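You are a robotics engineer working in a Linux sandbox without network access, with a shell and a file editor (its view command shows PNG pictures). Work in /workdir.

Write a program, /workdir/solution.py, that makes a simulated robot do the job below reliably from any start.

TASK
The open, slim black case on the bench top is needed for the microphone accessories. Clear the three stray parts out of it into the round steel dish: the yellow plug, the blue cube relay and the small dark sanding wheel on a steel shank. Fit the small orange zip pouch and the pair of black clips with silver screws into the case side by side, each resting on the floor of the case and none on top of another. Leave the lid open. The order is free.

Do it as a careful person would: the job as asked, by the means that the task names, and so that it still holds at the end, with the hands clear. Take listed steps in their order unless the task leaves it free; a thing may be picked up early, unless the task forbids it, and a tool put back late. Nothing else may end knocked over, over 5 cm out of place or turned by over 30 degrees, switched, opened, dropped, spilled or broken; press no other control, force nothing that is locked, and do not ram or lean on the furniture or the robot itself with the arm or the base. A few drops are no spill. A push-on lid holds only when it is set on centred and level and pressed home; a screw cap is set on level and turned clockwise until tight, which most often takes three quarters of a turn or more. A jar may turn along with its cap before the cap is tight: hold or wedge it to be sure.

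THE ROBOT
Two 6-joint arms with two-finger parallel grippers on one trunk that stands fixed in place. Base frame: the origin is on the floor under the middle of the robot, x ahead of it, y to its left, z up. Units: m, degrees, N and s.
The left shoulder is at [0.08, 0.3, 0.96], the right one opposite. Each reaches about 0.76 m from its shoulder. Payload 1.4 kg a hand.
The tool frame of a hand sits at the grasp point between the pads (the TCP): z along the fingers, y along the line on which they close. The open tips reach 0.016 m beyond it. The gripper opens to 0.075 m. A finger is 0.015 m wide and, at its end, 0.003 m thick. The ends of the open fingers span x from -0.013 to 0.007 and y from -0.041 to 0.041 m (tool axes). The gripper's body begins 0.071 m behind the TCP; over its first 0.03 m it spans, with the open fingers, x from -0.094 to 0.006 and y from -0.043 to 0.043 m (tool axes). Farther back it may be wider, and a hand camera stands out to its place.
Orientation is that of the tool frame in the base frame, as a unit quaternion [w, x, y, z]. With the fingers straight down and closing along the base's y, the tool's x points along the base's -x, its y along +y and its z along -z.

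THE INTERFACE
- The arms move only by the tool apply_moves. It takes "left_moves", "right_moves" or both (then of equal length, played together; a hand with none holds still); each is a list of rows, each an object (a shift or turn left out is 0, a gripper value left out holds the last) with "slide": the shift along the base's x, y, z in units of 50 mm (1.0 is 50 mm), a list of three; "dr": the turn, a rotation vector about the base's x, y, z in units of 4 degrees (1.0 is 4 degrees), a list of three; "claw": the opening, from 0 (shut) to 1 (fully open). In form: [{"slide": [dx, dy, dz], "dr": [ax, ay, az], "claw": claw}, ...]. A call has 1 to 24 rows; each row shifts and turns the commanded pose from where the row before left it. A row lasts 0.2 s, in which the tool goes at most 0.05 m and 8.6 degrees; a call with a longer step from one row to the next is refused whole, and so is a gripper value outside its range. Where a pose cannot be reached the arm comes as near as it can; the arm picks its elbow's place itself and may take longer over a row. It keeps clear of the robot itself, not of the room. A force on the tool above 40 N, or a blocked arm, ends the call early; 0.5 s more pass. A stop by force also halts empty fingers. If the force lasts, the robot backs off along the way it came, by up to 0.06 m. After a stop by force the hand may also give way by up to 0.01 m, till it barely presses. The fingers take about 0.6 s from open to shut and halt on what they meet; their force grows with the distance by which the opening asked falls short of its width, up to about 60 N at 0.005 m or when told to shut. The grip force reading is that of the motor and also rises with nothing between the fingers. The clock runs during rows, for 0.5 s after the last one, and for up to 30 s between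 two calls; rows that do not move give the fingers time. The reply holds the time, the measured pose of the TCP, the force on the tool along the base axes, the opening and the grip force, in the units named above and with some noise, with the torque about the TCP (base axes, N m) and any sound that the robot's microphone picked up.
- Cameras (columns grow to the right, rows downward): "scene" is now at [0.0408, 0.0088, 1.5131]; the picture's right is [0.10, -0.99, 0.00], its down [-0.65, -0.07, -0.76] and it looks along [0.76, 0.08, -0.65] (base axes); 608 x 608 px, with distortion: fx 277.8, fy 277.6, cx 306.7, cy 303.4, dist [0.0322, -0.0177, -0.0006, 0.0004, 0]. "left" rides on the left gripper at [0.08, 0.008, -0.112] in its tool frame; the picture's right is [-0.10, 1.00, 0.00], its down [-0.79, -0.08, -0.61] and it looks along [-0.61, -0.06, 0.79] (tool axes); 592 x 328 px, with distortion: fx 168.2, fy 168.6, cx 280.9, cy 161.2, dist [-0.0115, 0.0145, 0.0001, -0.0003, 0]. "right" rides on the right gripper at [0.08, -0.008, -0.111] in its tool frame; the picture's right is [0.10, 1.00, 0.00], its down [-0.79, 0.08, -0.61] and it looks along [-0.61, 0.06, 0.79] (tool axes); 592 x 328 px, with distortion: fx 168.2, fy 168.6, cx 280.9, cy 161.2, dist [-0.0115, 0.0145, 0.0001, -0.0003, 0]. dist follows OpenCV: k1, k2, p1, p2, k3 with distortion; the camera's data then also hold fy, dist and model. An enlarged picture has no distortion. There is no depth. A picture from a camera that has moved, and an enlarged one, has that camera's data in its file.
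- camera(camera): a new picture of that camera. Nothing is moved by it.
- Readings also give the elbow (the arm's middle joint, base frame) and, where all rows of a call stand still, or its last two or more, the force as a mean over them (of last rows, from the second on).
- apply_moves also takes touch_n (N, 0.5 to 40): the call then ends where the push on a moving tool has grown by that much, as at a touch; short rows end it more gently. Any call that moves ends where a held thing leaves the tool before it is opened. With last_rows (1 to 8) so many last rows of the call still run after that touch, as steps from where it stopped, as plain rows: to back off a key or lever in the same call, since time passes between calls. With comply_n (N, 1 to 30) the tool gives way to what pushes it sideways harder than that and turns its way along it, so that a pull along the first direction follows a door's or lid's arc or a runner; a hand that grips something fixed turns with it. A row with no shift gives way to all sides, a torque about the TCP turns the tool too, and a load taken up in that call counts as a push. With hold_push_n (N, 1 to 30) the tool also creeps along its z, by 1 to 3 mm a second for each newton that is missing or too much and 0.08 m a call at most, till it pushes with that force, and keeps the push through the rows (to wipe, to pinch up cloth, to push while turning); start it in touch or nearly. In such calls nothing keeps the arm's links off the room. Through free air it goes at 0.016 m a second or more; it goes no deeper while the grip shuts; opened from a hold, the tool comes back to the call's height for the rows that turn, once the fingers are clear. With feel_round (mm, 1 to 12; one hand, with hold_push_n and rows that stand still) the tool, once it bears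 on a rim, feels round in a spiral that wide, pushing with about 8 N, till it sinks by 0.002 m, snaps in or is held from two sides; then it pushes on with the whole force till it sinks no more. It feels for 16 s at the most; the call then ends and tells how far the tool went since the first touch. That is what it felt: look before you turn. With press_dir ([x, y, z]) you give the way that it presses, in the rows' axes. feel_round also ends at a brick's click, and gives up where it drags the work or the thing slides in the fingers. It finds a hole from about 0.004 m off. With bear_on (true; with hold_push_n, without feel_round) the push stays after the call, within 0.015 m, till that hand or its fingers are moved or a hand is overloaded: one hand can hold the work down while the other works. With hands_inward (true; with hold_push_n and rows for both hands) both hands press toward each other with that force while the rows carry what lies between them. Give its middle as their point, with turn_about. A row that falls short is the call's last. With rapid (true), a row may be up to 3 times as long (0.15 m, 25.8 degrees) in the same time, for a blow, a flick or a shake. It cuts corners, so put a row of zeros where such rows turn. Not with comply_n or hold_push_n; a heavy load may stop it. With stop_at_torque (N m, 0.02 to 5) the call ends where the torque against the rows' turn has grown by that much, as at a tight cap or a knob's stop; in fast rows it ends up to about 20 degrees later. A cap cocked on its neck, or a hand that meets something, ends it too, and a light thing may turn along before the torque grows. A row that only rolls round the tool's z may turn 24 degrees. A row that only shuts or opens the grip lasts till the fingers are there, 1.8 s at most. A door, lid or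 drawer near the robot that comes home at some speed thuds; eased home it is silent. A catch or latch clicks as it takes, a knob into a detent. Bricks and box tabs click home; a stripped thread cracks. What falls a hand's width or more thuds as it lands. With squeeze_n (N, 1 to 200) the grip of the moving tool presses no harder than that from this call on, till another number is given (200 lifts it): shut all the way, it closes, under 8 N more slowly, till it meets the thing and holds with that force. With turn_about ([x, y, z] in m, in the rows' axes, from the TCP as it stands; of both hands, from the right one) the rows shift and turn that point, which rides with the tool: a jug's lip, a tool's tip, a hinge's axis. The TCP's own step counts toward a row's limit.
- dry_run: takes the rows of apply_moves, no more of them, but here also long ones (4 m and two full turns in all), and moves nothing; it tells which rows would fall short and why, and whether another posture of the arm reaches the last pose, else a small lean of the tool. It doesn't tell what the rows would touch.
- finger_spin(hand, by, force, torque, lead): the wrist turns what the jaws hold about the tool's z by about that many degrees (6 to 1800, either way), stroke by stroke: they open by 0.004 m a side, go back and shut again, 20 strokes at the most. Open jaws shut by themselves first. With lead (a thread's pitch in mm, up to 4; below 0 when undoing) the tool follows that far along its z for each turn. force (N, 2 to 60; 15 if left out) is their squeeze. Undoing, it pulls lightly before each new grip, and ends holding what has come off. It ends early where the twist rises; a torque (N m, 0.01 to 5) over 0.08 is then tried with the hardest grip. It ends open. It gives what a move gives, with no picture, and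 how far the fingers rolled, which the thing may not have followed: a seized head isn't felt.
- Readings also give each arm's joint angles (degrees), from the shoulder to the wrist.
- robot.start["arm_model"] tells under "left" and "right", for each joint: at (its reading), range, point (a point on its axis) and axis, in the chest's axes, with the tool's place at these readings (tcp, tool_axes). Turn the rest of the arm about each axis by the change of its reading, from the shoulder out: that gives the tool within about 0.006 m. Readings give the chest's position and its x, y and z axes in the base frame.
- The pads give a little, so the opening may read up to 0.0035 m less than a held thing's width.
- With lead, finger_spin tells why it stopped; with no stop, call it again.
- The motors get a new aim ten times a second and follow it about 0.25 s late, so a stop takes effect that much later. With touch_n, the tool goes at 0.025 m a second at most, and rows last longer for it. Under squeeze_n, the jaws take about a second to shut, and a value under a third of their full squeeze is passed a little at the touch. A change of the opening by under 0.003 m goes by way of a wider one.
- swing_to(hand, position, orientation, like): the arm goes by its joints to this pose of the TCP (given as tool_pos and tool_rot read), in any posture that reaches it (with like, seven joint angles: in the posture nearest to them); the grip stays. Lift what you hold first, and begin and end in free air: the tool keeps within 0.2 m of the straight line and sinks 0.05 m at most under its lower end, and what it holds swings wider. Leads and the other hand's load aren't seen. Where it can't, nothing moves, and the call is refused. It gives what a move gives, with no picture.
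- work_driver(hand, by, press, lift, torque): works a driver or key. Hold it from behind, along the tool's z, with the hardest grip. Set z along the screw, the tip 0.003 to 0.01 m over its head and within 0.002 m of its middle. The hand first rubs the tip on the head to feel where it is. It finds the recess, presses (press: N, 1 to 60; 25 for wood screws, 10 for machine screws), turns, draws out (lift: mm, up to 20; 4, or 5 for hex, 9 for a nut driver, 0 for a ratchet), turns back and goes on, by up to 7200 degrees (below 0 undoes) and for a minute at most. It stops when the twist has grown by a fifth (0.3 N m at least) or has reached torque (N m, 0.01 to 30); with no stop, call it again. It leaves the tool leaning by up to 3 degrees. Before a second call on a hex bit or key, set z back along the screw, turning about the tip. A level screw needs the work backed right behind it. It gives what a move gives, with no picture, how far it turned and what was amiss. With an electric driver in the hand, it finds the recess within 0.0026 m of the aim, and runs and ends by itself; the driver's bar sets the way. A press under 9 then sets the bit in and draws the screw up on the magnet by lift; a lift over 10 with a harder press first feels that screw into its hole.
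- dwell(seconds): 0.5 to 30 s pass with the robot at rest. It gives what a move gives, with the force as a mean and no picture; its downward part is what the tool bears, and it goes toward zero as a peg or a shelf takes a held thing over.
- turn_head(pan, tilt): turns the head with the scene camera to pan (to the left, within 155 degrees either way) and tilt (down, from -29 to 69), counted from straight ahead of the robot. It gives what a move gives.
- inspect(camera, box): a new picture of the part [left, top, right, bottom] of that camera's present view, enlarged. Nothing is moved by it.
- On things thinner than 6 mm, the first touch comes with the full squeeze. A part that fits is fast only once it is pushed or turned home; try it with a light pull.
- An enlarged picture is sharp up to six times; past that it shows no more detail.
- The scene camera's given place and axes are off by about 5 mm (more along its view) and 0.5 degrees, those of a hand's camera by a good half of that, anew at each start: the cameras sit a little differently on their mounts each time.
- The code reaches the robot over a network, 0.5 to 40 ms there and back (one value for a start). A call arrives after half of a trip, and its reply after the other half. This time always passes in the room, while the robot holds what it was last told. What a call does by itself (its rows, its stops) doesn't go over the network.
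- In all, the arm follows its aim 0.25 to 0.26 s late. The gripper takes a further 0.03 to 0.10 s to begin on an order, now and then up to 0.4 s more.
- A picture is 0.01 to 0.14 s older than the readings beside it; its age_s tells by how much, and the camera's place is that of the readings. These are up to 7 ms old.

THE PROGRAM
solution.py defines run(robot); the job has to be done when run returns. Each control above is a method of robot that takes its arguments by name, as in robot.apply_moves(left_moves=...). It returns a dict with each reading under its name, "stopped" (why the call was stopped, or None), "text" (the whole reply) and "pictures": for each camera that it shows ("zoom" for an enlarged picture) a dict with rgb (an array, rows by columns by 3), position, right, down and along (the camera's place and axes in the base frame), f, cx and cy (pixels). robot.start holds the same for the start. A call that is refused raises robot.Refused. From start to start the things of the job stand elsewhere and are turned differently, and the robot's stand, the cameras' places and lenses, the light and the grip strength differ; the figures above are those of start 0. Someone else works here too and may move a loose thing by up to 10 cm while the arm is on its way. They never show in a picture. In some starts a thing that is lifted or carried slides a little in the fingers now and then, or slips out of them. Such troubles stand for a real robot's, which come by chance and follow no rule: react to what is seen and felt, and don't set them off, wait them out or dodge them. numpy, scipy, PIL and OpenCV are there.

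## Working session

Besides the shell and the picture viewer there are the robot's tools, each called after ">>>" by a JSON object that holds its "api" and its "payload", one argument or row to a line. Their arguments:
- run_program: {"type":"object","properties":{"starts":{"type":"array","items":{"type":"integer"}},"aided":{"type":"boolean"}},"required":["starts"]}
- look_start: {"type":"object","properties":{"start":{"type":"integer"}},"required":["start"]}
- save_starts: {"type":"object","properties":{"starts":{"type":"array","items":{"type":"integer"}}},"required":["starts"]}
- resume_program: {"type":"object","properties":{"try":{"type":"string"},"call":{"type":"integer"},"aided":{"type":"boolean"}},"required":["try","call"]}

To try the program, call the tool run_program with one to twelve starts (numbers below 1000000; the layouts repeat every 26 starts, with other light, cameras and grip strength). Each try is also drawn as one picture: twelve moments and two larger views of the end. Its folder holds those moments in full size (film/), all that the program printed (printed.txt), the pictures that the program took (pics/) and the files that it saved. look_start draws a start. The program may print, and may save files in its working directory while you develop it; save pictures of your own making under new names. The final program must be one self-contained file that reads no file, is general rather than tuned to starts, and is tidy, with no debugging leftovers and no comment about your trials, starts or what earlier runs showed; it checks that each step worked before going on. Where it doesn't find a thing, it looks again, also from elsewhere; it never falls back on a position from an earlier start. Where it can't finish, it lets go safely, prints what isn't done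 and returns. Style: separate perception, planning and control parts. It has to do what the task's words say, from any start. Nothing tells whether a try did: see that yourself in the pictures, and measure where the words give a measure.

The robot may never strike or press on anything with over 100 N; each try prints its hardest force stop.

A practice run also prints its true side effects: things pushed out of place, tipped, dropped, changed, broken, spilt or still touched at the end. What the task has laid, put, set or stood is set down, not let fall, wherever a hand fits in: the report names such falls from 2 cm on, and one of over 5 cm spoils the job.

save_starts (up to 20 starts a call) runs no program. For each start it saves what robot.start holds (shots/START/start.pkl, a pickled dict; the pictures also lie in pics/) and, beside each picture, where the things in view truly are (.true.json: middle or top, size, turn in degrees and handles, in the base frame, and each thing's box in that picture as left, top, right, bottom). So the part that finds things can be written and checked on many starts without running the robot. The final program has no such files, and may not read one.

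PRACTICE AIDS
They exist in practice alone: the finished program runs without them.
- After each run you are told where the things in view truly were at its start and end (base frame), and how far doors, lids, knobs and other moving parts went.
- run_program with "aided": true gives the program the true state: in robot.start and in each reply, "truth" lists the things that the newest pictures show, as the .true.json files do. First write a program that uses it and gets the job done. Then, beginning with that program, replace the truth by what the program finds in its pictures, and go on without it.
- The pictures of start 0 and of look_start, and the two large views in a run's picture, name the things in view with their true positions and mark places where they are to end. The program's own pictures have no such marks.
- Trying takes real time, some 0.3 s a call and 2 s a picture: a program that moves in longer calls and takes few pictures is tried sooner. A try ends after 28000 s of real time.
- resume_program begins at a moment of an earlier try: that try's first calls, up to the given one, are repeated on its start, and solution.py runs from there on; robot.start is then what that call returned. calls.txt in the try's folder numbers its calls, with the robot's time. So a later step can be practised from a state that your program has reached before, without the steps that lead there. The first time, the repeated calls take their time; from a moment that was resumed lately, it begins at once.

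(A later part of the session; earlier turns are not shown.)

```bash
cd /workdir && cat src/80_control.py src/90_job.py dev/hook.py dev/plan1.py dev/ed.py dev/par.sh
```

```text
# ======================================================================================
# Control
# ======================================================================================

ROWS_A_CALL = 24
ROW_UNITS = np.repeat([0.05, np.radians(4.0)], 3)
STILL = {"slide": [0.0] * 3, "dr": [0.0] * 3}


class Setback(Exception):
    """A step has not worked; the job goes on with a new look at the bench."""


class Head:
    """The scene camera, which looks at the bench from one fixed pose."""

    def __init__(self, robot):
        self.robot = robot
        robot.turn_head(pan=3, tilt=48)
        self.lens = View(robot.start["pictures"]["scene"])

    def look(self, arms=()):
        """An enlarged view of the bench, in which these arms count as hiding what they cover."""
        tiles = []
        for left in (-0.66, -0.07):
            box = np.array([[left, -0.34], [left + 0.6, 0.26]]) * self.lens.focal + self.lens.centre
            reply = self.robot.inspect(camera="scene", box=box.ravel().astype(int).tolist())
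            tiles.append(View(reply["pictures"]["zoom"]))
        view = tiles[0]
        view.join(tiles[1])
        view.hidden = ((view.on_level(view.all_rays)[..., 0] < BENCH_EDGE)
                       | view.cover(*[piece for arm in arms for piece in arm.bulk()]))
        keep("head", np.packbits(view.hidden))  #dev
        return view


class Arm:
    """One arm with its gripper and camera. It is told true poses and makes up for its errors."""

    def __init__(self, robot, side):
        self.robot, self.side, self.reply = robot, side, robot.start
        self.command = read_pose(robot.start, side)
        self.given_mount = inverse(self.command) @ View(robot.start["pictures"][side]).pose
        self.mount = self.given_mount
        self.errors = ArmErrors(side)
        self.mirror = np.array([1, 1, 1, 1, 1, 1] if side == "left" else [-1, 1, 1, 1, -1, -1])

    @property
    def pose(self):
        return self.errors.truth(read_pose(self.reply, self.side))

    @property
    def opening(self):
        return self.reply[self.side + "_opening"]

    @property
    def mover(self):
        return Mover(self.side, self.errors.stand(), self.opening)

    def posture(self, joints):
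        """The pose at these angles of the left arm, or at their mirror image for the right."""
        return self.mover.poses(self.mirror * np.array(joints, float))

    def play(self, rows, **options):
        """Runs rows and keeps track of the commanded pose, from which the next rows will count."""
        self.reply = self.robot.apply_moves(**{self.side + "_moves": rows}, **options)
        read = read_pose(self.reply, self.side)
        short = re.search(r"out of reach.*?row (\d+).*short by ([\d.]+) m and ([\d.]+) deg",
                          self.reply["text"])
        done, metres, degrees = map(float, short.groups()) if short else (len(rows), 0.0, 0.0)
        for row in rows[:int(done)]:
            self.command = nudged(self.command, ROW_UNITS * (row["slide"] + row["dr"]))
        lag = step_between(self.command, read).reshape(2, 3)
        lost = np.maximum([metres, np.radians(degrees)], length(lag) - [0.02, 0.08])
        if short or self.reply["stopped"] or lost.any(): note("STOP", lost, self.reply["stopped"], short and short.group(0))  #dev
        self.command = nudged(self.command, (lag.T * np.minimum(lost / (length(lag) + 1e-9), 1)).T.ravel())
        if self.reply["stopped"]:
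            self.command = read
        if self.reply["stopped"] or done < len(rows) or metres > 0.01:
            raise Setback(f"the {self.side} arm stopped short")

    def send(self, commands):
        """Runs through these poses, which are given as the arm would read them."""
        rows = []
        for before, command in itertools.pairwise([self.command, *commands]):
            slide, spin = (step_between(before, command) / ROW_UNITS).reshape(2, 3)
            count = int(max(length(slide) / 0.95, length(spin) / 2.1)) + 1
            rows += [{"slide": (slide / count).tolist(), "dr": (spin / count).tolist()}] * count
        for first in range(0, len(rows), ROWS_A_CALL):
            self.play(rows[first:first + ROWS_A_CALL])

    def follow(self, way, stride=2):
        self.send([self.errors.reading(pose) for pose in way[::-stride][::-1]])

    def move_straight(self, pose, pace=0.008):
        self.follow(line_between(self.pose, pose, pace)[1:], stride=1)

    def settle(self, pose, aside=0.0012, height=0.0015):
        """Shifts the command until the soft arm is this near to the pose, or bears on something."""
        aim = self.errors.reading(pose)
        for _ in range(5):
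            miss = pose[:3, 3] - self.pose[:3, 3]
            off_level = np.abs(miss[2] - 0.0005) > height
            bent = length(step_between(self.command, read_pose(self.reply, self.side))[3:])
            if bent > np.radians(1.7) or (length(miss[:2]) < aside and not off_level):
                break
            lead = self.command[:3, 3] - aim[:3, 3] + miss * [0.9, 0.9, 0.6 * off_level]
            self.send([shifted(aim, np.clip(lead, [-0.008, -0.008, -0.011], [0.008, 0.008, 0.013]))])
        note("   settle", _, "miss", (pose - self.pose)[:3, 3] * 1e3, "lead", (self.command - aim)[:3, 3] * 1e3, "bent", np.degrees(bent).round(1), "elbow", arm_joints(self.side, aim)[2].round())  #dev

    def open_to(self, width):
        self.play([dict(STILL, claw=float(min(width / FULL_OPENING, 1.0)))])

    def shut(self, squeeze):
        self.play([dict(STILL, claw=0.0)], squeeze_n=squeeze)

    def holds(self, width):
        note("   opening", round(self.opening * 1e3, 1), "of", width * 1e3, self.reply[self.side + "_grasp_force"])  #dev
        return max(width - 0.011, 0.003) < self.opening < width + 0.006

    def measure_mount(self):
        """By what step the camera sits off its given pose, as one look at the fingers tells."""
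        x, y = View(self.robot.start["pictures"][self.side]).centre.astype(int).tolist()
        reply = self.robot.inspect(camera=self.side, box=[x - 70, y - 50, x + 70, y + 28])
        view = View(reply["pictures"]["zoom"])
        view.pose = self.given_mount
        return find_fingers([view], self.opening)

    def look(self, pattern, load=()):
        """A view from the hand at its true pose. Each look teaches the arm more of its errors."""
        view = View(self.robot.camera(camera=self.side)["pictures"][self.side])
        read = view.pose @ inverse(self.given_mount)
        reach = 34 if len(self.errors.postures) < 3 else 12
        fix = pattern.locate(view, self.errors.truth(read), self.mount, reach)
        note("   fix", None if fix is None else (step_between(self.errors.truth(read), fix[0])[:3] * 1e3, np.sqrt(np.diag(fix[1]))[:3] * 1e3))  #dev
        if fix:
            self.errors.learn(read, *fix)
        tool = self.errors.truth(read)
        view.pose = tool @ self.mount
        view.hidden = grown(view.cover(*[carry(tool, piece)
                                         for piece in [*hand_pieces(self.opening), *load]]), 3)
        keep("hand", view.pose, np.packbits(view.hidden))  #dev
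        return view

    def look_closer(self, view, points):
        """An enlarged view of the part of a view that shows these points."""
        pixels = view.project(points)
        box = np.clip([pixels.min(axis=0) - 35, pixels.max(axis=0) + 35], 0, view.size[::-1])
        reply = self.robot.inspect(camera=self.side, box=box.ravel().astype(int).tolist())
        closer = View(reply["pictures"]["zoom"])
        closer.pose = view.pose
        closer.hidden = view.sample(~view.hidden, carry(view.pose, closer.all_rays)) < 0.99
        keep("hand", closer.pose, np.packbits(closer.hidden))  #dev
        return closer

    def bulk(self):
        """Convex pieces that hold the whole arm, with room to spare."""
        mover, cube = self.mover, combinations(*[(-1, 1)] * 3)
        joints = carry(mover.stand, arm_chain(self.side, mover.joints(self.pose))[1])
        hand = [*hand_pieces(self.opening), block((0.22, 0.07, 0.07), (0.012, 0, -0.122))]
        return [(points[:, None] + spare * cube).reshape(-1, 3) for points, spare in
                [(joints[k:k + 2], 0.055) for k in range(4)]
                + [(carry(self.pose, piece), 0.012) for piece in hand]]


# ======================================================================================
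# The job
# ======================================================================================

PARKED = (38, 95, 95, 75, 0, 0)
CALIBRATING = ((-22, 58, 43, 70, -3, 65), (-12, 82, 72, 75, 0, 0), (-26, 57, 46, 53, 3, -66),
               (-27, 72, 59, 73, 3, -64), (-40, 70, 60, 70, 0, 30), (-38, 60, 45, 60, 0, -40))


class Job:
    ROUNDS = 36
    SQUEEZE, CASE_SQUEEZE = 30, 20

    def __init__(self, robot):
        self.arms = {side: Arm(robot, side) for side in FEET}
        self.head = Head(robot)
        self.scene = Scene()
        self.pattern = None
        self.calibrated = set()
        self.home_of_case = None  # where the case stood before it was slid
        self.false_alarms = 0
        self.rng = np.random.default_rng(0)

    @property
    def room(self):
        return Room(self.scene.things, self.scene.clutter)

    @property
    def planner(self):
        return Planner([arm.mover for arm in self.arms.values()], self.room, self.rng)

    def travel(self, arm, pose, **load):
        way = replace(arm.mover, **load).way(self.room, arm.pose, pose)
        if way is None:
            raise Setback("no free way")
        arm.follow(way)

    def park(self, arm):
        for _ in range(4):
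            try:
                if length(step_between(arm.pose, arm.posture(PARKED))[:3]) > 0.04:
                    self.travel(arm, arm.posture(PARKED))
                return
            except Setback:
                note("   park failed")  #dev
                with suppress(Setback):
                    arm.move_straight(arm.mover.drawn_back(arm.pose, 0.04, 0.0))

    def calibrate(self, arm):
        """Finds where the hand's camera sits, and how the arm's true pose differs from the read."""
        def visits(postures):
            for joints in postures:
                with suppress(Setback):
                    if arm.mover.clearance(self.room, arm.posture(joints)[None])[0] > 0.025:
                        self.travel(arm, arm.posture(joints))
                        yield

        steps = [arm.measure_mount() for _ in itertools.islice(visits(CALIBRATING), 3)]
        arm.mount = nudged(arm.given_mount, np.median(steps or [np.zeros(6)], axis=0))
        for _ in visits(CALIBRATING):
            arm.look(self.pattern)
            if len(arm.errors.postures) >= 4:
                break
        self.calibrated.add(arm.side)

    def survey(self):
        """Looks at the bench with the head, and with a hand where the head cannot see."""
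        view, scene = self.head.look(), self.scene
        scene.doubt_what_differs(view)
        scene.clear_up(view)
        scene.clutter.learn(view, scene.things)
        self.pattern = BenchPattern(view, view.cover_of(*scene.things))
        report(scene)  #dev
        self.look_from_elsewhere(view)
        report(scene)  #dev

    def look_from_elsewhere(self, head_view):
        scene, arm = self.scene, self.arms["left"]
        unseen = np.vstack([spots_on(name, scene.vessel(name), 0.015) for name in VESSELS]) + 0.008 * UP
        unseen = unseen[~self.room.in_sight(head_view.eye, unseen)]
        for _ in range(3):
            doubted = [carry(t.pose, t.kind.skin) + 0.003 * UP for t in scene.parts() if not t.score]
            targets = np.vstack(doubted + [unseen if scene.missing() else unseen[:0]])
            if not len(targets):
                break
            if arm.side not in self.calibrated:
                self.calibrate(arm)
            for pose, shown in plan_look(arm.mover, self.room, arm.mount, targets, self.rng):
                with suppress(Setback):
                    self.travel(arm, pose)
                    note("LOOK", shown.mean().round(2), pose[:3, 3] * 1e3)  #dev
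                    scene.clear_up(arm.look_closer(arm.look(self.pattern), targets[shown]))
                    break

    def glance(self, arm, target, load=()):
        """Makes sure from above the target that neither it nor anything near it has moved."""
        views = [arm.look(self.pattern, load), self.head.look([arm])]
        keep("check", target, *self.scene.things)  #dev
        for thing in self.scene.things:
            if thing is target or (thing.support == "bench" and length(thing.position - arm.pose[:3, 3]) < 0.3):
                before = thing.pose
                in_place = self.scene.find_again(views, thing)
                if thing.pose is not before:
                    raise Setback(f"the {thing.kind.name} has moved")
                if thing is target and in_place is False and self.false_alarms < 1:
                    self.false_alarms += 1
                    thing.score = 0.0
                    raise Setback(f"the {thing.kind.name} is not to be seen")
        self.false_alarms = 0

    def grasp(self, arm, plan, squeeze):
        stop = plan.grip.stop
        arm.open_to(stop.opening)
        self.travel(arm, stop.above_empty)
        arm.settle(stop.above_empty, 0.003, 0.01)
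        self.glance(arm, plan.thing)
        plan.thing.score = 0.0
        arm.move_straight(stop.pose)
        arm.settle(stop.pose)
        arm.shut(squeeze)
        if not arm.holds(plan.grip.hold.width):
            self.let_go(arm, stop)
            raise Setback(f"the fingers have missed the {plan.thing.kind.name}")

    def let_go(self, arm, stop):
        arm.open_to(max(stop.opening, arm.opening + 0.008))
        arm.move_straight(stop.above_empty)

    def slide_case(self, arm, plan):
        self.grasp(arm, plan, self.CASE_SQUEEZE)
        if self.home_of_case is None:
            self.home_of_case = plan.thing.pose
        arm.robot.camera(camera="scene")  #dev
        arm.move_straight(plan.release.pose, pace=0.005)
        arm.robot.camera(camera="scene")  #dev
        arm.settle(plan.release.pose, 0.01, 0.003)
        self.scene.move(plan.thing, plan.laid)
        arm.robot.camera(camera="scene")  #dev
        self.let_go(arm, plan.release)

    def carry_over(self, arm, plan):
        self.grasp(arm, plan, self.SQUEEZE)
        self.scene.things.remove(plan.thing)
        width = plan.grip.hold.width
        with suppress(Setback):
            arm.move_straight(plan.grip.stop.above_full)
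        for _ in range(4):
            if not arm.holds(width):
                raise Setback(f"the {plan.thing.kind.name} has slipped")
            try:
                self.travel(arm, plan.release.above_full, load=plan.load)
                arm.settle(plan.release.above_full, 0.003, 0.01)
                self.glance(arm, self.scene.vessel(plan.laid.support), [plan.load])
                arm.move_straight(plan.release.pose)
                arm.settle(shifted(plan.release.pose, -0.002 * UP), 0.003)
                if arm.holds(width):
                    break
            except Setback as setback:
                note("SETBACK carrying", setback)  #dev
                if arm.holds(width):
                    plan = self.planner.another_release(plan)
        self.scene.things.append(plan.laid)
        self.let_go(arm, plan.release)

    def run(self):
        for arm in self.arms.values():
            arm.follow(arm.mover.leg(arm.pose, arm.posture(PARKED)))
        for _ in range(self.ROUNDS):
            self.survey()
            plan = self.planner.next_transfer(self.home_of_case)
            while plan and plan.side not in self.calibrated:
                self.park(self.arms["left"])
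                self.calibrate(self.arms[plan.side])
                plan = self.planner.next_transfer(self.home_of_case)
            if plan is None:
                break
            note("PLAN", desc(plan))  #dev
            arm = self.arms[plan.side]
            for other in self.arms.values():
                if other is not arm:
                    self.park(other)
            try:
                (self.carry_over if plan.thing.kind.goal else self.slide_case)(arm, plan)
            except Setback as setback:
                note("SETBACK", setback)  #dev
            self.park(arm)
        for arm in self.arms.values():
            self.park(arm)


def run(robot):
    Job(robot).run()


# ---- development hooks
import pickle, time, traceback
PREV = []; LOG = []; LINES = []; T0 = [0.0]; TRUTH = [None]
np.set_printoptions(suppress=True, precision=1, linewidth=250)
def note(*a): LINES.append(f"[{sum(e[0] != 'keep' for e in LOG) - 1}] " + " ".join(str(x) for x in a).replace("array", "").replace("np.float64", "").replace("np.float32", ""))
def plain(x): return (x.kind.name, x.pose.copy(), x.support, x.score) if isinstance(x, Thing) else x
def keep(*a): LOG.append(("keep", [plain(x) for x in a], None))
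def desc(t):
    f = lambda P: f"b{np.degrees(np.arcsin(P[2,1])):.0f} t{np.degrees(np.arccos(min(1,-P[2,2]))):.0f}"
    return f"{t.thing.kind.name[-5:]}>{t.laid.support}({t.laid.position[0]*1e3:.0f},{t.laid.position[1]*1e3:.0f}) {t.side[0]} {t.grip.stop.cost:.1f}+{t.release.cost:.1f} [{f(t.grip.stop.pose)} w{t.grip.hold.width*1e3:.0f}|{f(t.release.pose)}]"
def report(scene):
    keep("scene", *scene.things)
    now = [f"{t.kind.name[-5:].strip()}:{t.support[0]}({t.position[0]*1e3:.0f},{t.position[1]*1e3:.0f},{heading(t.pose):.0f}{'' if t.pose[2,2] > .9 else 'U'}){t.score:.2f}" for t in scene.things]
    new = [x for x in now if x not in PREV] + ["MISSING " + k.name for k in scene.missing()]; PREV[:] = now
    if new: note("SCENE", *new)
class Logged:
    def __init__(s, r): s._r = r; s.start = r.start; s.Refused = r.Refused; LOG.append(("start", {}, r.start))
    def __getattr__(s, n):
        def f(**k):
            r = getattr(s._r, n)(**k); LOG.append((n, k, r))
            for key in r:
                if "sound" in key or "hear" in key: note("   SOUND", key, r[key])
            return r
        return f
_run = run
def run(robot):
    LOG.clear(); LINES.clear(); t = time.process_time()
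    try: _run(Logged(robot))
    except Exception: note(traceback.format_exc()); print("CRASH", traceback.format_exc()[-600:])
    finally:
        note("cpu", round(time.process_time() - t))
        open("notes.txt", "w").write("\n".join(LINES) + "\n"); pickle.dump(LOG, open("log.pkl", "wb"))
from common import *
rng=np.random.default_rng(0)
for s in map(int,sys.argv[1:]):
    S=ideal(s);t0=time.time();o='';home=None;LINES.clear()
    for _ in range(18):
        t=Planner([Mover(k,make_pose()) for k in FEET],Room(S.things,S.clutter),rng).next_transfer(home)
        if t is None: break
        o+=' | '+(desc(t) if t.cost>(10 if t.laid.support=="bench" else 7) or t.thing.kind is CASE else f'{t.thing.kind.name[-5:]}>{t.laid.support[0]} {t.side[0]}{t.cost:.0f}')
        if t.thing.kind is CASE:
            home=t.thing.pose if home is None else home;S.move(t.thing,t.laid)
        else: S.things.remove(t.thing);S.things.append(t.laid)
    R=Room(S.things,S.clutter)
    print(s,f'{time.time()-t0:.0f}s','UNDONE',[t.kind.name for t in S.parts() if not lies_well(R,t)],o,flush=True)
def sub(p,old,new):
    p='/workdir/src/'+p;s=open(p).read();assert s.count(old)==1,(p,old,s.count(old));open(p,'w').write(s.replace(old,new))
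def cut(p,a,b,new):
    p='/workdir/src/'+p;s=open(p).read();i=s.index(a);j=s.index(b,i) if b else len(s);open(p,'w').write(s[:i]+new+s[j:])
#!/bin/bash
# par.sh script args... : one process per arg, two at a time
export OMP_NUM_THREADS=1 OPENBLAS_NUM_THREADS=1; s=$1; shift; cd /workdir/dev
printf "%s\n" "$@" | xargs -P2 -n1 timeout 300 python3 $s
```

>>> {"api": "run_program", "payload": {
  "starts": [1,2,4,6,8,9],
  "aided": true
}}

```text
start 1: the program ran to its end; ended at 338 s after 213 calls; force stops 0; side effects: none; picture: runs/010_start1/film.png
truly, at the start (base frame, m): flap wheel middle [0.64, 0.173, 0.865], turned -90.0 degrees; steel parts dish middle [0.573, -0.122, 0.861], turned -179.0 degrees; relay middle [0.64, 0.24, 0.867], turned -90.0 degrees; power connector middle [0.64, 0.295, 0.861], turned -90.0 degrees; zip pouch middle [0.508, 0.346, 0.851], turned 82.0 degrees; microphone case top [0.665, 0.25, 0.854], turned -91.0 degrees; microphone clip middle [0.531, 0.137, 0.853], turned 35.0 degrees; microphone clip middle [0.504, 0.232, 0.853], turned -26.0 degrees; microphone case middle [0.665, 0.25, 0.855], turned -91.0 degrees; borescope case right catch middle [0.553, 0.538, 0.873], turned to -0.0 degrees (shut 0.0, open 85.0); tool case middle [0.589, -0.455, 0.655], turned -88.0 degrees; tool case middle [0.589, -0.455, 0.615], turned -89.0 degrees; microphone case lid middle [0.755, 0.248, 0.929], turned to 100.0 degrees (shut 0.0, open 100.0); tool case middle [0.589, -0.455, 0.575], turned -90.0 degrees; zip pouch middle [0.6, -0.255, 0.54], turned -90.0 degrees; parts box middle [0.59, -0.07, 0.615], turned -92.0 degrees
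truly, at the end (base frame, m): flap wheel middle [0.558, -0.151, 0.864], turned 144.0 degrees; steel parts dish middle [0.573, -0.122, 0.861], turned -179.0 degrees; relay middle [0.563, -0.098, 0.867], turned -117.0 degrees; power connector middle [0.593, -0.132, 0.861], turned -130.0 degrees; zip pouch middle [0.667, 0.305, 0.865], turned 59.0 degrees; microphone case top [0.665, 0.25, 0.854], turned -91.0 degrees; microphone clip middle [0.656, 0.218, 0.867], turned -3.0 degrees; microphone clip middle [0.652, 0.169, 0.867], turned -6.0 degrees; borescope case right catch middle [0.553, 0.538, 0.873], turned to -0.0 degrees (shut 0.0, open 85.0); borescope case left catch middle [0.553, 0.682, 0.873], turned to -0.0 degrees (shut 0.0, open 85.0)
truly, parts that move: borescope case right catch turns from 0 (shut) to 85 (open) degrees: -0 at the start, -0 to -0 on the way, -0 at the end; microphone case lid turns from 0 (shut) to 100 (open) degrees: 100 at the start, 100 to 100 on the way, 100 at the end; borescope case left catch turns from 0 (shut) to 85 (open) degrees: -0 at the start, -0 to -0 on the way, -0 at the end
solution.py:608: RuntimeWarning: invalid value encountered in divide
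  around = (points + 0.0035 * outward / length(outward)[:, None])[::2]

start 2: the program ran to its end; ended at 348 s after 219 calls; force stops 0; side effects: none; picture: runs/010_start2/film.png
truly, at the start (base frame, m): flap wheel middle [0.64, 0.123, 0.865], turned -90.0 degrees; steel parts dish middle [0.586, -0.128, 0.861], turned -17.0 degrees; relay middle [0.64, 0.19, 0.867], turned -90.0 degrees; power connector middle [0.64, 0.245, 0.861], turned -90.0 degrees; zip pouch middle [0.506, 0.288, 0.851], turned 164.0 degrees; microphone case top [0.665, 0.2, 0.854], turned -91.0 degrees; microphone clip middle [0.488, 0.09, 0.853], turned -9.0 degrees; microphone clip middle [0.489, 0.182, 0.853], turned -27.0 degrees; borescope case right catch middle [0.553, 0.488, 0.873], turned to -0.0 degrees (shut 0.0, open 85.0); microphone case middle [0.665, 0.2, 0.855], turned -91.0 degrees; tool case middle [0.589, -0.505, 0.655], turned -88.0 degrees; borescope case left catch middle [0.553, 0.632, 0.873], turned to -0.0 degrees (shut 0.0, open 85.0); microphone case lid middle [0.755, 0.198, 0.929], turned to 100.0 degrees (shut 0.0, open 100.0); parts box middle [0.59, -0.12, 0.615], turned -92.0 degrees; tool case middle [0.589, -0.505, 0.615], turned -89.0 degrees; zip pouch middle [0.6, -0.305, 0.54], turned -90.0 degrees
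truly, at the end (base frame, m): flap wheel middle [0.605, -0.154, 0.864], turned -131.0 degrees; steel parts dish middle [0.586, -0.128, 0.861], turned -17.0 degrees; relay middle [0.573, -0.099, 0.867], turned -128.0 degrees; power connector middle [0.603, -0.115, 0.861], turned -119.0 degrees; zip pouch middle [0.662, 0.151, 0.865], turned 117.0 degrees; microphone case top [0.665, 0.199, 0.854], turned -91.0 degrees; microphone clip middle [0.666, 0.248, 0.867], turned 7.0 degrees; microphone clip middle [0.662, 0.298, 0.867], turned 2.0 degrees; borescope case right catch middle [0.553, 0.488, 0.873], turned to -0.0 degrees (shut 0.0, open 85.0); borescope case left catch middle [0.553, 0.632, 0.873], turned to -0.0 degrees (shut 0.0, open 85.0); borescope case middle [0.718, 0.56, 0.867], turned -90.0 degrees
truly, parts that move: borescope case right catch turns from 0 (shut) to 85 (open) degrees: -0 at the start, -0 to -0 on the way, -0 at the end; borescope case left catch turns from 0 (shut) to 85 (open) degrees: -0 at the start, -0 to -0 on the way, -0 at the end; microphone case lid turns from 0 (shut) to 100 (open) degrees: 100 at the start, 100 to 100 on the way, 100 at the end; borescope case lid turns from 0 (shut) to 108 (open) degrees: 108 at the start, 108 to 108 on the way, 108 at the end
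solution.py:608: RuntimeWarning: invalid value encountered in divide
  around = (points + 0.0035 * outward / length(outward)[:, None])[::2]

start 4: the program ran to its end; ended at 378 s after 234 calls; force stops 0; side effects: none; picture: runs/010_start4/film.png
truly, at the start (base frame, m): flap wheel middle [0.64, 0.123, 0.865], turned -90.0 degrees; steel parts dish middle [0.606, -0.058, 0.861], turned 7.0 degrees; relay middle [0.64, 0.19, 0.867], turned -90.0 degrees; power connector middle [0.64, 0.245, 0.861], turned -90.0 degrees; zip pouch middle [0.542, 0.323, 0.851], turned 97.0 degrees; microphone case top [0.665, 0.2, 0.854], turned -91.0 degrees; microphone clip middle [0.503, 0.082, 0.853], turned -176.0 degrees; microphone clip middle [0.493, 0.22, 0.853], turned -153.0 degrees; borescope case right catch middle [0.553, 0.488, 0.873], turned to -0.0 degrees (shut 0.0, open 85.0); microphone case middle [0.665, 0.2, 0.855], turned -91.0 degrees; tool case middle [0.589, -0.505, 0.655], turned -88.0 degrees; borescope case left catch middle [0.553, 0.632, 0.873], turned to -0.0 degrees (shut 0.0, open 85.0); microphone case lid middle [0.755, 0.198, 0.929], turned to 100.0 degrees (shut 0.0, open 100.0); parts box middle [0.59, -0.12, 0.615], turned -92.0 degrees; tool case middle [0.589, -0.505, 0.615], turned -89.0 degrees; zip pouch middle [0.6, -0.305, 0.54], turned -90.0 degrees
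truly, at the end (base frame, m): flap wheel middle [0.613, -0.09, 0.864], turned -174.0 degrees; steel parts dish middle [0.606, -0.058, 0.861], turned 7.0 degrees; relay middle [0.575, -0.035, 0.867], turned -130.0 degrees; power connector middle [0.617, -0.054, 0.861], turned -117.0 degrees; zip pouch middle [0.664, 0.16, 0.865], turned -58.0 degrees; microphone case top [0.665, 0.2, 0.854], turned -91.0 degrees; microphone clip middle [0.676, 0.293, 0.867], turned 177.0 degrees; microphone clip middle [0.667, 0.247, 0.867], turned -175.0 degrees; borescope case right catch middle [0.553, 0.488, 0.873], turned to -0.0 degrees (shut 0.0, open 85.0); borescope case left catch middle [0.553, 0.632, 0.873], turned to -0.0 degrees (shut 0.0, open 85.0)
truly, parts that move: borescope case right catch turns from 0 (shut) to 85 (open) degrees: -0 at the start, -0 to -0 on the way, -0 at the end; borescope case left catch turns from 0 (shut) to 85 (open) degrees: -0 at the start, -0 to -0 on the way, -0 at the end; microphone case lid turns from 0 (shut) to 100 (open) degrees: 100 at the start, 100 to 100 on the way, 100 at the end; borescope case lid turns from 0 (shut) to 108 (open) degrees: 108 at the start, 108 to 108 on the way, 108 at the end
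solution.py:608: RuntimeWarning: invalid value encountered in divide
  around = (points + 0.0035 * outward / length(outward)[:, None])[::2]

start 6: the program ran to its end; ended at 538 s after 301 calls; force stops 0; side effects: none; picture: runs/010_start6/film.png
truly, at the start (base frame, m): flap wheel middle [0.64, 0.173, 0.865], turned -90.0 degrees; steel parts dish middle [0.593, -0.043, 0.861], turned 134.0 degrees; relay middle [0.64, 0.24, 0.867], turned -90.0 degrees; power connector middle [0.64, 0.295, 0.861], turned -90.0 degrees; zip pouch middle [0.516, 0.374, 0.851], turned 43.0 degrees; microphone case top [0.665, 0.25, 0.854], turned -91.0 degrees; microphone clip middle [0.553, 0.126, 0.853], turned 15.0 degrees; microphone clip middle [0.54, 0.21, 0.853], turned -1.0 degrees; microphone case middle [0.665, 0.25, 0.855], turned -91.0 degrees; borescope case right catch middle [0.553, 0.538, 0.873], turned to -0.0 degrees (shut 0.0, open 85.0); tool case middle [0.589, -0.455, 0.655], turned -88.0 degrees; tool case middle [0.589, -0.455, 0.615], turned -89.0 degrees; microphone case lid middle [0.755, 0.248, 0.929], turned to 100.0 degrees (shut 0.0, open 100.0); tool case middle [0.589, -0.455, 0.575], turned -90.0 degrees; zip pouch middle [0.6, -0.255, 0.54], turned -90.0 degrees; parts box middle [0.59, -0.07, 0.615], turned -92.0 degrees
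truly, at the end (base frame, m): flap wheel middle [0.597, -0.02, 0.864], turned -37.0 degrees; steel parts dish middle [0.593, -0.043, 0.861], turned 134.0 degrees; relay middle [0.6, -0.074, 0.867], turned -126.0 degrees; power connector middle [0.559, -0.05, 0.861], turned -98.0 degrees; zip pouch middle [0.654, 0.31, 0.865], turned -80.0 degrees; microphone case top [0.646, 0.25, 0.854], turned -90.0 degrees; microphone clip middle [0.657, 0.226, 0.867], turned -4.0 degrees; microphone clip middle [0.656, 0.17, 0.867], turned -89.0 degrees; borescope case right catch middle [0.553, 0.538, 0.873], turned to -0.0 degrees (shut 0.0, open 85.0); borescope case left catch middle [0.553, 0.682, 0.873], turned to -0.0 degrees (shut 0.0, open 85.0)
truly, parts that move: borescope case right catch turns from 0 (shut) to 85 (open) degrees: -0 at the start, -0 to -0 on the way, -0 at the end; microphone case lid turns from 0 (shut) to 100 (open) degrees: 100 at the start, 100 to 100 on the way, 100 at the end; borescope case left catch turns from 0 (shut) to 85 (open) degrees: -0 at the start, -0 to -0 on the way, -0 at the end; borescope case lid turns from 0 (shut) to 108 (open) degrees: 108 at the start, 108 to 108 on the way, 108 at the end

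start 8: the program ran to its end; ended at 342 s after 223 calls; force stops 0; side effects: none; picture: runs/010_start8/film.png
truly, at the start (base frame, m): flap wheel middle [0.64, 0.123, 0.865], turned -90.0 degrees; steel parts dish middle [0.546, -0.169, 0.861], turned 175.0 degrees; relay middle [0.64, 0.19, 0.867], turned -90.0 degrees; power connector middle [0.64, 0.245, 0.861], turned -90.0 degrees; zip pouch middle [0.539, 0.295, 0.851], turned 129.0 degrees; microphone case top [0.665, 0.2, 0.854], turned -91.0 degrees; microphone clip middle [0.548, 0.083, 0.853], turned -107.0 degrees; microphone clip middle [0.49, 0.183, 0.853], turned -9.0 degrees; borescope case right catch middle [0.553, 0.488, 0.873], turned to -0.0 degrees (shut 0.0, open 85.0); microphone case middle [0.665, 0.2, 0.855], turned -91.0 degrees; tool case middle [0.589, -0.505, 0.655], turned -88.0 degrees; borescope case left catch middle [0.553, 0.632, 0.873], turned to -0.0 degrees (shut 0.0, open 85.0); microphone case lid middle [0.755, 0.198, 0.929], turned to 100.0 degrees (shut 0.0, open 100.0); parts box middle [0.59, -0.12, 0.615], turned -92.0 degrees; tool case middle [0.589, -0.505, 0.615], turned -89.0 degrees; zip pouch middle [0.6, -0.305, 0.54], turned -90.0 degrees
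truly, at the end (base frame, m): flap wheel middle [0.582, -0.182, 0.864], turned -107.0 degrees; steel parts dish middle [0.546, -0.169, 0.861], turned 175.0 degrees; relay middle [0.514, -0.162, 0.867], turned -117.0 degrees; power connector middle [0.545, -0.169, 0.861], turned -110.0 degrees; zip pouch middle [0.662, 0.139, 0.865], turned 110.0 degrees; microphone case top [0.665, 0.2, 0.854], turned -91.0 degrees; microphone clip middle [0.667, 0.296, 0.867], turned 5.0 degrees; microphone clip middle [0.667, 0.256, 0.867], turned 6.0 degrees; borescope case right catch middle [0.553, 0.488, 0.873], turned to -0.0 degrees (shut 0.0, open 85.0); borescope case left catch middle [0.553, 0.632, 0.873], turned to -0.0 degrees (shut 0.0, open 85.0)
truly, parts that move: borescope case right catch turns from 0 (shut) to 85 (open) degrees: -0 at the start, -0 to -0 on the way, -0 at the end; borescope case left catch turns from 0 (shut) to 85 (open) degrees: -0 at the start, -0 to -0 on the way, -0 at the end; microphone case lid turns from 0 (shut) to 100 (open) degrees: 100 at the start, 100 to 100 on the way, 100 at the end; borescope case lid turns from 0 (shut) to 108 (open) degrees: 108 at the start, 108 to 108 on the way, 108 at the end

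start 9: the program ran to its end; ended at 1305 s after 739 calls; force stops 0; side effects: mic case was pushed out of place; picture: runs/010_start9/film.png
truly, at the start (base frame, m): flap wheel middle [0.64, 0.123, 0.865], turned -90.0 degrees; steel parts dish middle [0.596, -0.174, 0.861], turned 147.0 degrees; relay middle [0.64, 0.19, 0.867], turned -90.0 degrees; power connector middle [0.64, 0.245, 0.861], turned -90.0 degrees; zip pouch middle [0.514, 0.298, 0.851], turned -160.0 degrees; microphone case top [0.665, 0.2, 0.854], turned -91.0 degrees; microphone clip middle [0.517, 0.077, 0.853], turned 168.0 degrees; microphone clip middle [0.541, 0.2, 0.853], turned 33.0 degrees; borescope case right catch middle [0.553, 0.488, 0.873], turned to -0.0 degrees (shut 0.0, open 85.0); microphone case middle [0.665, 0.2, 0.855], turned -91.0 degrees; tool case middle [0.589, -0.505, 0.655], turned -88.0 degrees; borescope case left catch middle [0.553, 0.632, 0.873], turned to -0.0 degrees (shut 0.0, open 85.0); microphone case lid middle [0.755, 0.198, 0.929], turned to 100.0 degrees (shut 0.0, open 100.0); parts box middle [0.59, -0.12, 0.615], turned -92.0 degrees; tool case middle [0.589, -0.505, 0.615], turned -89.0 degrees; zip pouch middle [0.6, -0.305, 0.54], turned -90.0 degrees
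truly, at the end (base frame, m): flap wheel middle [0.5, 0.191, 0.864], turned -74.0 degrees; steel parts dish middle [0.596, -0.174, 0.861], turned 147.0 degrees; relay middle [0.626, -0.159, 0.867], turned -79.0 degrees; power connector middle [0.621, -0.203, 0.861], turned -137.0 degrees; zip pouch middle [0.538, 0.22, 0.865], turned 105.0 degrees; microphone case top [0.496, 0.277, 0.854], turned -73.0 degrees; microphone clip middle [0.652, 0.033, 0.853], turned 91.0 degrees; microphone clip middle [0.494, 0.288, 0.867], turned 21.0 degrees; borescope case right catch middle [0.54, 0.539, 0.873], turned to 0.0 degrees (shut 0.0, open 85.0); microphone case middle [0.496, 0.277, 0.855], turned -73.0 degrees; microphone case lid middle [0.579, 0.302, 0.93], turned to 96.7 degrees (shut 0.0, open 100.0); borescope case left catch middle [0.555, 0.682, 0.873], turned to 0.0 degrees (shut 0.0, open 85.0); tool case middle [0.589, -0.505, 0.655], turned -88.0 degrees
truly, parts that move: borescope case right catch turns from 0 (shut) to 85 (open) degrees: -0 at the start, -0 to -0 on the way, 0 at the end; borescope case left catch turns from 0 (shut) to 85 (open) degrees: -0 at the start, -0 to -0 on the way, 0 at the end; microphone case lid turns from 0 (shut) to 100 (open) degrees: 100 at the start, 96.7 to 100 on the way, 96.7 at the end; borescope case lid turns from 0 (shut) to 108 (open) degrees: 108 at the start, 108 to 108 on the way, 108 at the end
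```

```bash
cd /workdir; grep -v "settle\|fix\|opening" runs/010_start9/notes.txt | cut -c1-260 | head -90
```

```text
[5] SCENE case:b(672,198,-91)0.45 dish:b(600,-179,0)0.77 plug:c(646,249,89)0.65 relay:c(647,191,-1)0.55 wheel:c(647,123,-88)0.63 pouch:b(518,301,20)0.56 clip:b(520,77,167)0.49 clip:b(545,201,34)0.47
[19]    nearer 42.4 [((11.7), ([532., 198.]), 3), ((12.1), ([574., 198.]), 3), ((13.0), ([532., 163.]), 3)]
[19] PLAN pouch>bench(525,383) l 0.4+4.8 [b0 t30 w40|b-1 t31]
[49]    clear orange pouch 0.45 0.46 bench [-8.3  1.6]
[49] SCENE pouch:b(517,385,-175)0.46
[49]    nearer 42.4 [((8.7), ([532., 198.]), 2), ((9.1), ([574., 198.]), 2), ((10.0), ([532., 163.]), 2)]
[49] PLAN  clip>bench(525,22) l 0.2+4.1 [b0 t25 w26|b-3 t25]
[79]    clear black clip 0.49 0.49 bench [-0.1 -2.7]
[79] SCENE clip:b(525,19,176)0.49
[79]    nearer 42.4 [((5.7), ([532., 198.]), 1), ((6.1), ([574., 198.]), 1), ((8.1), ([623., 198.]), 1)]
[79] PLAN  clip>bench(518,-44) l 0.4+5.3 [b0 t30 w26|b-5 t31]
[84]    again orange pouch [((0.23), 14)] 0.24 11
[109]    clear black clip 0.36 0.37 bench [ 0.4 -1. ]
[109] SCENE clip:b(518,-45,-22)0.37
[109]    nearer 42.4 [((2.7), ([532., 198.]), 0), ((3.1), ([574., 198.]), 0), ((5.1), ([623., 198.]), 0)]
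[109] PLAN case>bench(532,198) l 6.3+6.3 [b5 t50 w9|b5 t50]
[128]    clear case 0.47 0.47 bench [-7.9 17.2]
[128]    clear yellow plug 0.72 0.73 case [ 0.4 -3.1]
[128]    clear blue relay 0.68 0.68 case [9.1 0.8]
[128]    clear sanding wheel 0.6 0.61 case [-5.3 -3.9]
[128] SCENE case:b(524,215,-79)0.47 plug:c(489,256,103)0.73 relay:c(510,204,16)0.68 wheel:c(511,133,-78)0.61
[142] PLAN relay>dish(631,-199) r 2.5+0.5 [b5 t55 w28|b-5 t51]
[157]    again black clip [((0.39), 21)] 0.39 21
[157] SETBACK carrying the black clip has moved
[170]    clear case 0.15 0.46 bench [ 12.5 -49.3]
[170]    clear yellow plug 0.76 0.76 case [-0.4 -1.7]
[170]    clear sanding wheel 0.56 0.56 case [  7.3 -10.9]
[170]    clear blue relay 0.6 0.6 dish [-6.5  1.1]
[170] SCENE case:b(537,166,-75)0.46 plug:c(498,202,106)0.76 wheel:c(536,72,-79)0.56 clip:b(529,6,-167)0.39 relay:d(627,-162,12)0.60
[170] PLAN  plug>bench(495,-104) l 1.8+5.1 [b0 t35 w44|b0 t36]
[201]    clear case 0.51 0.51 bench [-0.3 -0.4]
[201]    clear sanding wheel 0.55 0.55 case [-0.2  0.2]
[201]    clear yellow plug 0.69 0.69 bench [4.3 1.3]
[201] SCENE case:b(537,166,-75)0.51 wheel:c(536,72,-79)0.55 plug:b(500,-103,-129)0.69
[201] PLAN  plug>dish(622,-205) r 0.5+1.0 [b0 t35 w26|b-5 t37]
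[226]    clear yellow plug 0.58 0.58 dish [1.3 0.9]
[226] SCENE plug:d(623,-204,46)0.58
[226] PLAN pouch>case(558,129) l 0.5+3.7 [b0 t35 w40|b2 t35]
[253]    clear case 0.51 0.51 bench [-0.5 -1. ]
[253]    clear sanding wheel 0.6 0.6 case [0.  0.4]
[253]    clear orange pouch 0.64 0.64 case [3.6 1.5]
[253] SCENE case:b(536,165,-75)0.51 wheel:c(535,71,-80)0.60 pouch:c(561,129,118)0.64
[253] PLAN  clip>case(540,241) l 1.0+0.7 [b0 t35 w26|b3 t35]
[280]    clear black clip 0.43 0.44 bench [ 0.  -0.8]
[280]    clear black clip 0.32 0.32 case [5.6 0.6]
[280] SCENE clip:b(529,5,-166)0.44 clip:c(545,242,-60)0.32
[280] PLAN  clip>bench(510,348) l 2.4+16.9 [b5 t30 w26|b0 t29]
[309]    clear black clip 0.35 0.35 bench [ 3.8 -0.1]
[309] SCENE clip:b(513,348,37)0.35
[309] PLAN  clip>case(523,199) l 0.4+1.4 [b0 t30 w26|b-3 t30]
[315]    again black clip [((0.08), 1)] 0.2 288
[315] SETBACK the black clip is not to be seen
[318]    clear black clip 0.36 0.36 bench [ 0.1 -0.1]
[318] SCENE clip:b(513,348,38)0.36
[318] PLAN  clip>case(525,203) l 0.2+1.3 [b0 t25 w26|b-4 t23]
[324]    again black clip [((0.07), 0)] 0.21 288
[349]    clear case 0.51 0.51 bench [0.3 1.4]
[349]    clear sanding wheel 0.6 0.6 case [ 0.  -0.3]
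[349]    clear orange pouch 0.64 0.65 case [-0.1 -1.4]
[349]    clear black clip 0.35 0.31 case [ 2.5 -2.4]
[349] SCENE case:b(536,166,-75)0.51 wheel:c(535,72,-80)0.60 pouch:c(561,129,118)0.65 clip:c(528,202,25)0.35
[349] PLAN pouch>bench(520,375) l 1.3+20.3 [b0 t40 w40|b2 t42]
[377]    clear orange pouch 0.55 0.55 bench [ 2.9 -1.7]
[377] SCENE pouch:b(523,373,41)0.55
[377] PLAN pouch>case(566,122) l 0.4+7.8 [b0 t30 w40|b9 t32]
[409]    clear case 0.51 0.51 bench [-0.4 -1.9]
[409]    clear sanding wheel 0.58 0.58 case [-0.1  0.1]
[409]    clear black clip 0.31 0.33 case [-0.4  0.6]
[409]    clear orange pouch 0.66 0.66 case [3.4 0.3]
[409] SCENE case:b(536,164,-75)0.51 wheel:c(534,71,-80)0.58 clip:c(528,201,26)0.33 pouch:c(569,121,103)0.66
[409] PLAN  clip>bench(508,353) l 0.2+29.8 [b0 t25 w26|b-1 t26]
[438]    clear case 0.51 0.51 bench [ 0.4 -0.8]
[438]    clear sanding wheel 0.6 0.6 case [ 0.4 -0. ]
[438]    clear orange pouch 0.66 0.66 case [0.  0.2]
[438]    clear black clip 0.38 0.38 bench [1.6 2.3]
[438] SCENE case:b(536,164,-76)0.51 wheel:c(535,70,-80)0.60 pouch:c(569,120,103)0.66 clip:b(510,356,-22)0.38
[438] PLAN  clip>case(526,190) l 0.5+1.4 [b0 t35 w26|b-1 t32]
[468]    clear black clip 0.26 0.25 case [10.2  5.1]
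[468] SCENE clip:c(536,195,15)0.26
[468] PLAN pouch>bench(504,382) l 4.1+31.3 [b10 t22 w40|b-11 t23]
[498]    clear orange pouch 0.55 0.55 bench [-0.8  1.8]
[498] SCENE pouch:b(503,383,-106)0.55
[498] PLAN pouch>case(565,110) l 0.5+3.7 [b0 t30 w40|b4 t31]
[527]    clear orange pouch 0.61 0.61 case [0.6 2.2]
[527] SCENE pouch:c(566,112,109)0.61
[527] PLAN  clip>bench(509,378) l 0.2+41.8 [b0 t25 w26|b-3 t25]
[554]    clear black clip 0.39 0.39 bench [-5.4 -1.6]
[554] SCENE clip:b(504,376,16)0.39
[554] PLAN  clip>case(525,183) l 0.2+0.9 [b0 t25 w26|b-1 t24]
[583]    clear case 0.5 0.5 bench [0.2 1.7]
```

```bash
cd /workdir && for s in 1 2 4 6 8; do echo == $s; grep -v "settle\|fix\|opening\|clear" runs/010_start$s/notes.txt | cut -c1-220; done
```

```text
== 1
[5] SCENE case:b(648,239,-93)0.35 dish:b(560,-123,0)0.53 plug:c(627,287,-91)0.54 relay:c(627,233,-1)0.47 wheel:c(627,166,-90)0.59 pouch:b(498,337,81)0.57 clip:b(520,132,35)0.46 clip:b(494,226,-26)0.42
[19] PLAN relay>dish(552,-98) l 1.5+2.7 [b0 t40 w28|b3 t46]
[46] SCENE wheel:c(630,166,-91)0.56 relay:d(548,-98,-27)0.55
[46] PLAN  plug>dish(582,-128) l 2.0+4.1 [b0 t40 w44|b11 t53]
[73] SCENE plug:d(578,-129,-127)0.56
[73] PLAN wheel>bench(535,49) l 3.2+8.4 [b-25 t25 w22|b-22 t22]
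[79]    again case [((0.18), 10)] 0.04 398
[101] SCENE wheel:b(535,53,-125)0.55
[115] PLAN wheel>dish(546,-155) r 0.7+6.4 [b0 t35 w22|b6 t31]
[138] SCENE case:b(648,239,-92)0.38 wheel:d(541,-149,142)0.49
[138] PLAN pouch>case(650,294) l 0.5+2.9 [b0 t35 w40|b-16 t37]
[165] SCENE case:b(649,240,-93)0.37 pouch:c(653,296,60)0.74
[165] PLAN  clip>case(644,211) l 0.5+0.9 [b0 t35 w26|b-3 t36]
[188] SCENE case:b(648,240,-92)0.37 pouch:c(653,296,60)0.67 clip:c(641,211,-1)0.20
[188] PLAN  clip>case(639,163) l 0.5+1.2 [b0 t35 w26|b1 t37]
[213] SCENE clip:c(637,163,-5)0.22
[213] cpu 79
== 2
[5] SCENE case:b(669,203,-92)0.47 dish:b(581,-125,0)0.82 plug:c(644,250,90)0.61 relay:c(643,193,-1)0.59 wheel:c(642,125,-91)0.57 pouch:b(509,293,163)0.49 clip:b(491,187,-26)0.39 clip:b(487,94,-9)0.35
[19] PLAN relay>dish(570,-97) l 0.7+1.4 [b0 t40 w28|b7 t43]
[46] SCENE wheel:c(645,126,-91)0.57 relay:d(567,-96,50)0.64
[46] PLAN  plug>dish(600,-115) l 2.3+1.9 [b0 t45 w44|b2 t51]
[69] SCENE plug:d(597,-110,-119)0.65
[69] PLAN wheel>bench(522,12) l 3.0+4.7 [b-20 t22 w22|b-12 t16]
[97] SCENE wheel:b(521,9,-113)0.62
[111] PLAN wheel>dish(600,-148) r 0.3+2.4 [b0 t25 w22|b-7 t24]
[135] SCENE plug:d(597,-109,-119)0.59 wheel:d(597,-150,-132)0.69
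[135] PLAN pouch>case(663,153) l 0.7+2.2 [b0 t40 w40|b10 t42]
[162] SCENE pouch:c(664,154,115)0.70
[162] PLAN  clip>case(666,300) l 0.4+0.8 [b0 t30 w26|b3 t32]
[189] SCENE clip:c(667,302,2)0.24
[189] PLAN  clip>case(661,240) l 0.4+1.1 [b0 t30 w26|b-0 t31]
[204]    again case [((0.04), 20)] 0.11 48
[204] SETBACK carrying the case is not to be seen
[219] SCENE case:b(669,203,-92)0.52 pouch:c(664,154,115)0.71 clip:c(667,301,2)0.28 clip:c(670,252,5)0.23
[219] cpu 94
== 4
[5] SCENE case:b(656,201,-91)0.45 dish:b(596,-60,0)0.78 plug:c(632,248,-89)0.62 relay:c(632,191,-1)0.58 wheel:c(633,123,-88)0.58 pouch:b(533,325,97)0.56 clip:b(494,82,-177)0.48 clip:b(484,221,-151)0.45
[19] PLAN relay>dish(567,-38) l 1.2+1.1 [b0 t40 w28|b-2 t38]
[46] SCENE plug:c(632,248,90)0.61 wheel:c(627,123,-90)0.57 relay:d(563,-36,50)0.50
[46] PLAN  plug>dish(606,-59) l 2.0+2.7 [b0 t40 w44|b-1 t48]
[69] SCENE plug:d(605,-52,65)0.68
[69] PLAN wheel>bench(537,36) l 6.9+5.6 [b-25 t25 w22|b-19 t19]
[94] SCENE wheel:b(535,39,-147)0.57
[108] PLAN wheel>dish(600,-92) r 0.4+3.1 [b0 t30 w22|b-3 t33]
[135] SCENE clip:b(494,82,-176)0.54 wheel:d(599,-91,-175)0.49
[135] PLAN pouch>case(650,238) l 0.5+4.0 [b0 t5 w40|b-20 t21]
[141]    again orange pouch [((0.03), 12)] 0.72 62
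[141] SETBACK the orange pouch has moved
[144] SCENE pouch:b(536,387,97)0.54
[144] PLAN pouch>case(652,169) l 2.6+3.8 [b10 t14 w40|b-24 t27]
[154] STOP [0. 0.] stopped in row 8 (left hand): the held thing left the tool; the commanded pose is now the measured one None
[154] SETBACK the orange pouch has slipped
[157] SCENE pouch:b(525,385,100)0.52
[157] PLAN pouch>case(655,163) l 2.5+3.1 [b-5 t40 w40|b5 t45]
[184] SCENE pouch:c(654,159,121)0.69
[184] PLAN  clip>case(664,295) l 0.7+0.7 [b0 t40 w26|b1 t37]
[209] SCENE clip:c(668,295,176)0.25
[209] PLAN  clip>case(660,250) l 0.5+0.8 [b0 t35 w26|b0 t37]
[234] SCENE clip:c(660,247,-174)0.28
[234] cpu 85
== 6
[5] SCENE case:b(662,244,-91)0.40 dish:b(591,-47,0)0.75 plug:c(637,290,-87)0.55 relay:c(637,234,-0)0.45 wheel:c(638,167,-89)0.58 pouch:b(514,366,43)0.62 clip:b(551,121,15)0.43 clip:b(538,204,-0)0.42
[19] PLAN relay>dish(601,-79) l 1.3+0.9 [b0 t45 w28|b1 t49]
[42] SCENE wheel:c(632,167,-91)0.57 relay:d(596,-77,54)0.58
[42]    nearer 41.8 [((12.9), ([532., 244.]), 3), ((13.3), ([571., 244.]), 3), ((14.2), ([532., 209.]), 3)]
[42] PLAN pouch>bench(522,64) l 0.2+5.7 [b0 t20 w40|b5 t21]
[48]    again orange pouch [((0.01), 19)] 0.66 88
[48] SETBACK the orange pouch has moved
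[51] SCENE pouch:b(533,282,46)0.67
[51]    nearer 41.8 [((13.0), ([532., 244.]), 3), ((13.4), ([571., 244.]), 3), ((14.2), ([532., 209.]), 3)]
[51] PLAN pouch>bench(526,59) l 0.2+5.7 [b0 t25 w40|b3 t26]
[77] SCENE pouch:b(528,58,13)0.72
[77]    nearer 41.8 [((9.9), ([532., 244.]), 2), ((10.4), ([571., 244.]), 2), ((11.9), ([616., 244.]), 2)]
[77] PLAN  clip>bench(515,440) l 0.5+5.0 [b0 t35 w26|b0 t36]
[99] SCENE clip:b(511,438,18)0.28
[99]    nearer 41.8 [((6.9), ([532., 244.]), 1), ((7.4), ([571., 244.]), 1), ((8.9), ([616., 244.]), 1)]
[99] PLAN  clip>bench(481,-28) l 0.2+5.9 [b0 t25 w26|b2 t27]
[126] SCENE clip:b(481,-26,-89)0.43
[126]    nearer 41.8 [((3.9), ([532., 244.]), 0), ((4.3), ([571., 244.]), 0), ((5.9), ([616., 244.]), 0)]
[126] PLAN case>bench(532,244) l 3.4+3.4 [b-15 t15 w9|b-15 t15]
[148] SCENE case:b(537,247,-90)0.52 plug:c(512,291,-90)0.57 wheel:c(510,169,-89)0.57
[148] PLAN wheel>dish(595,-22) l 1.4+2.6 [b0 t35 w22|b6 t44]
[171] SCENE clip:b(511,439,19)0.20 wheel:d(593,-24,-37)0.53
[171] PLAN  plug>dish(559,-49) l 1.8+2.1 [b0 t35 w44|b-10 t36]
[177]    again black clip [((0.07), 6)] 0.27 300
[193] SCENE plug:d(555,-53,82)0.86
[193] PLAN pouch>case(545,305) l 0.4+0.7 [b0 t25 w40|b4 t25]
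[221] SCENE pouch:c(545,306,101)0.79
[221] PLAN  clip>case(528,155) l 0.4+0.8 [b0 t30 w26|b-1 t31]
[227]    again black clip [((0.04), 2)] 0.21 301
[227] SETBACK the black clip is not to be seen
[230] SCENE clip:b(512,439,17)0.23
[230] PLAN  clip>case(546,221) l 0.4+1.2 [b0 t30 w26|b-3 t27]
[236]    again black clip [((0.04), 4)] 0.26 127
[257] SCENE clip:c(548,223,-2)0.29
[257] PLAN  clip>case(549,167) l 0.4+1.1 [b0 t30 w26|b3 t29]
[281] SCENE clip:c(548,167,-87)0.34
[281] PLAN case>bench(657,244) l 3.4+3.4 [b15 t15 w9|b15 t15]
[301] SCENE case:b(643,244,-90)0.43 pouch:c(649,303,101)0.82 clip:c(652,220,-2)0.18 clip:c(653,165,-89)0.30
[301] cpu 183
== 8
[5] SCENE case:b(667,205,-92)0.47 dish:b(545,-162,0)0.68 plug:c(643,252,-90)0.60 relay:c(643,195,-1)0.61 wheel:c(643,129,-89)0.54 pouch:b(543,300,129)0.58 clip:b(550,89,-106)0.43 clip:b(493,188,-7)0.37
[19] PLAN relay>dish(519,-155) l 1.2+2.8 [b0 t40 w28|b-3 t44]
[49] SCENE wheel:c(638,128,-90)0.57 relay:d(512,-154,62)0.66
[49] PLAN  plug>dish(549,-161) l 3.0+3.0 [b0 t50 w44|b-2 t53]
[76] SCENE plug:d(543,-161,-109)0.77
[76] PLAN wheel>bench(533,-27) l 5.7+5.3 [b-20 t21 w22|b-20 t21]
[102] SCENE relay:d(512,-153,64)0.58 wheel:b(534,-30,-133)0.62
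[116] PLAN wheel>dish(579,-173) r 0.3+1.9 [b0 t20 w22|b-9 t26]
[145] SCENE wheel:d(578,-174,-108)0.56
[145] PLAN pouch>case(662,146) l 1.8+2.0 [b5 t40 w40|b16 t42]
[173] SCENE plug:d(542,-160,-110)0.76 pouch:c(664,144,109)0.77
[173] PLAN  clip>case(670,302) l 1.5+1.0 [b5 t35 w26|b4 t36]
[196] SCENE clip:c(678,306,1)0.21
[196] PLAN  clip>case(666,263) l 0.5+0.9 [b0 t35 w26|b1 t37]
[223] SCENE clip:c(678,265,3)0.17
[223] cpu 75
```

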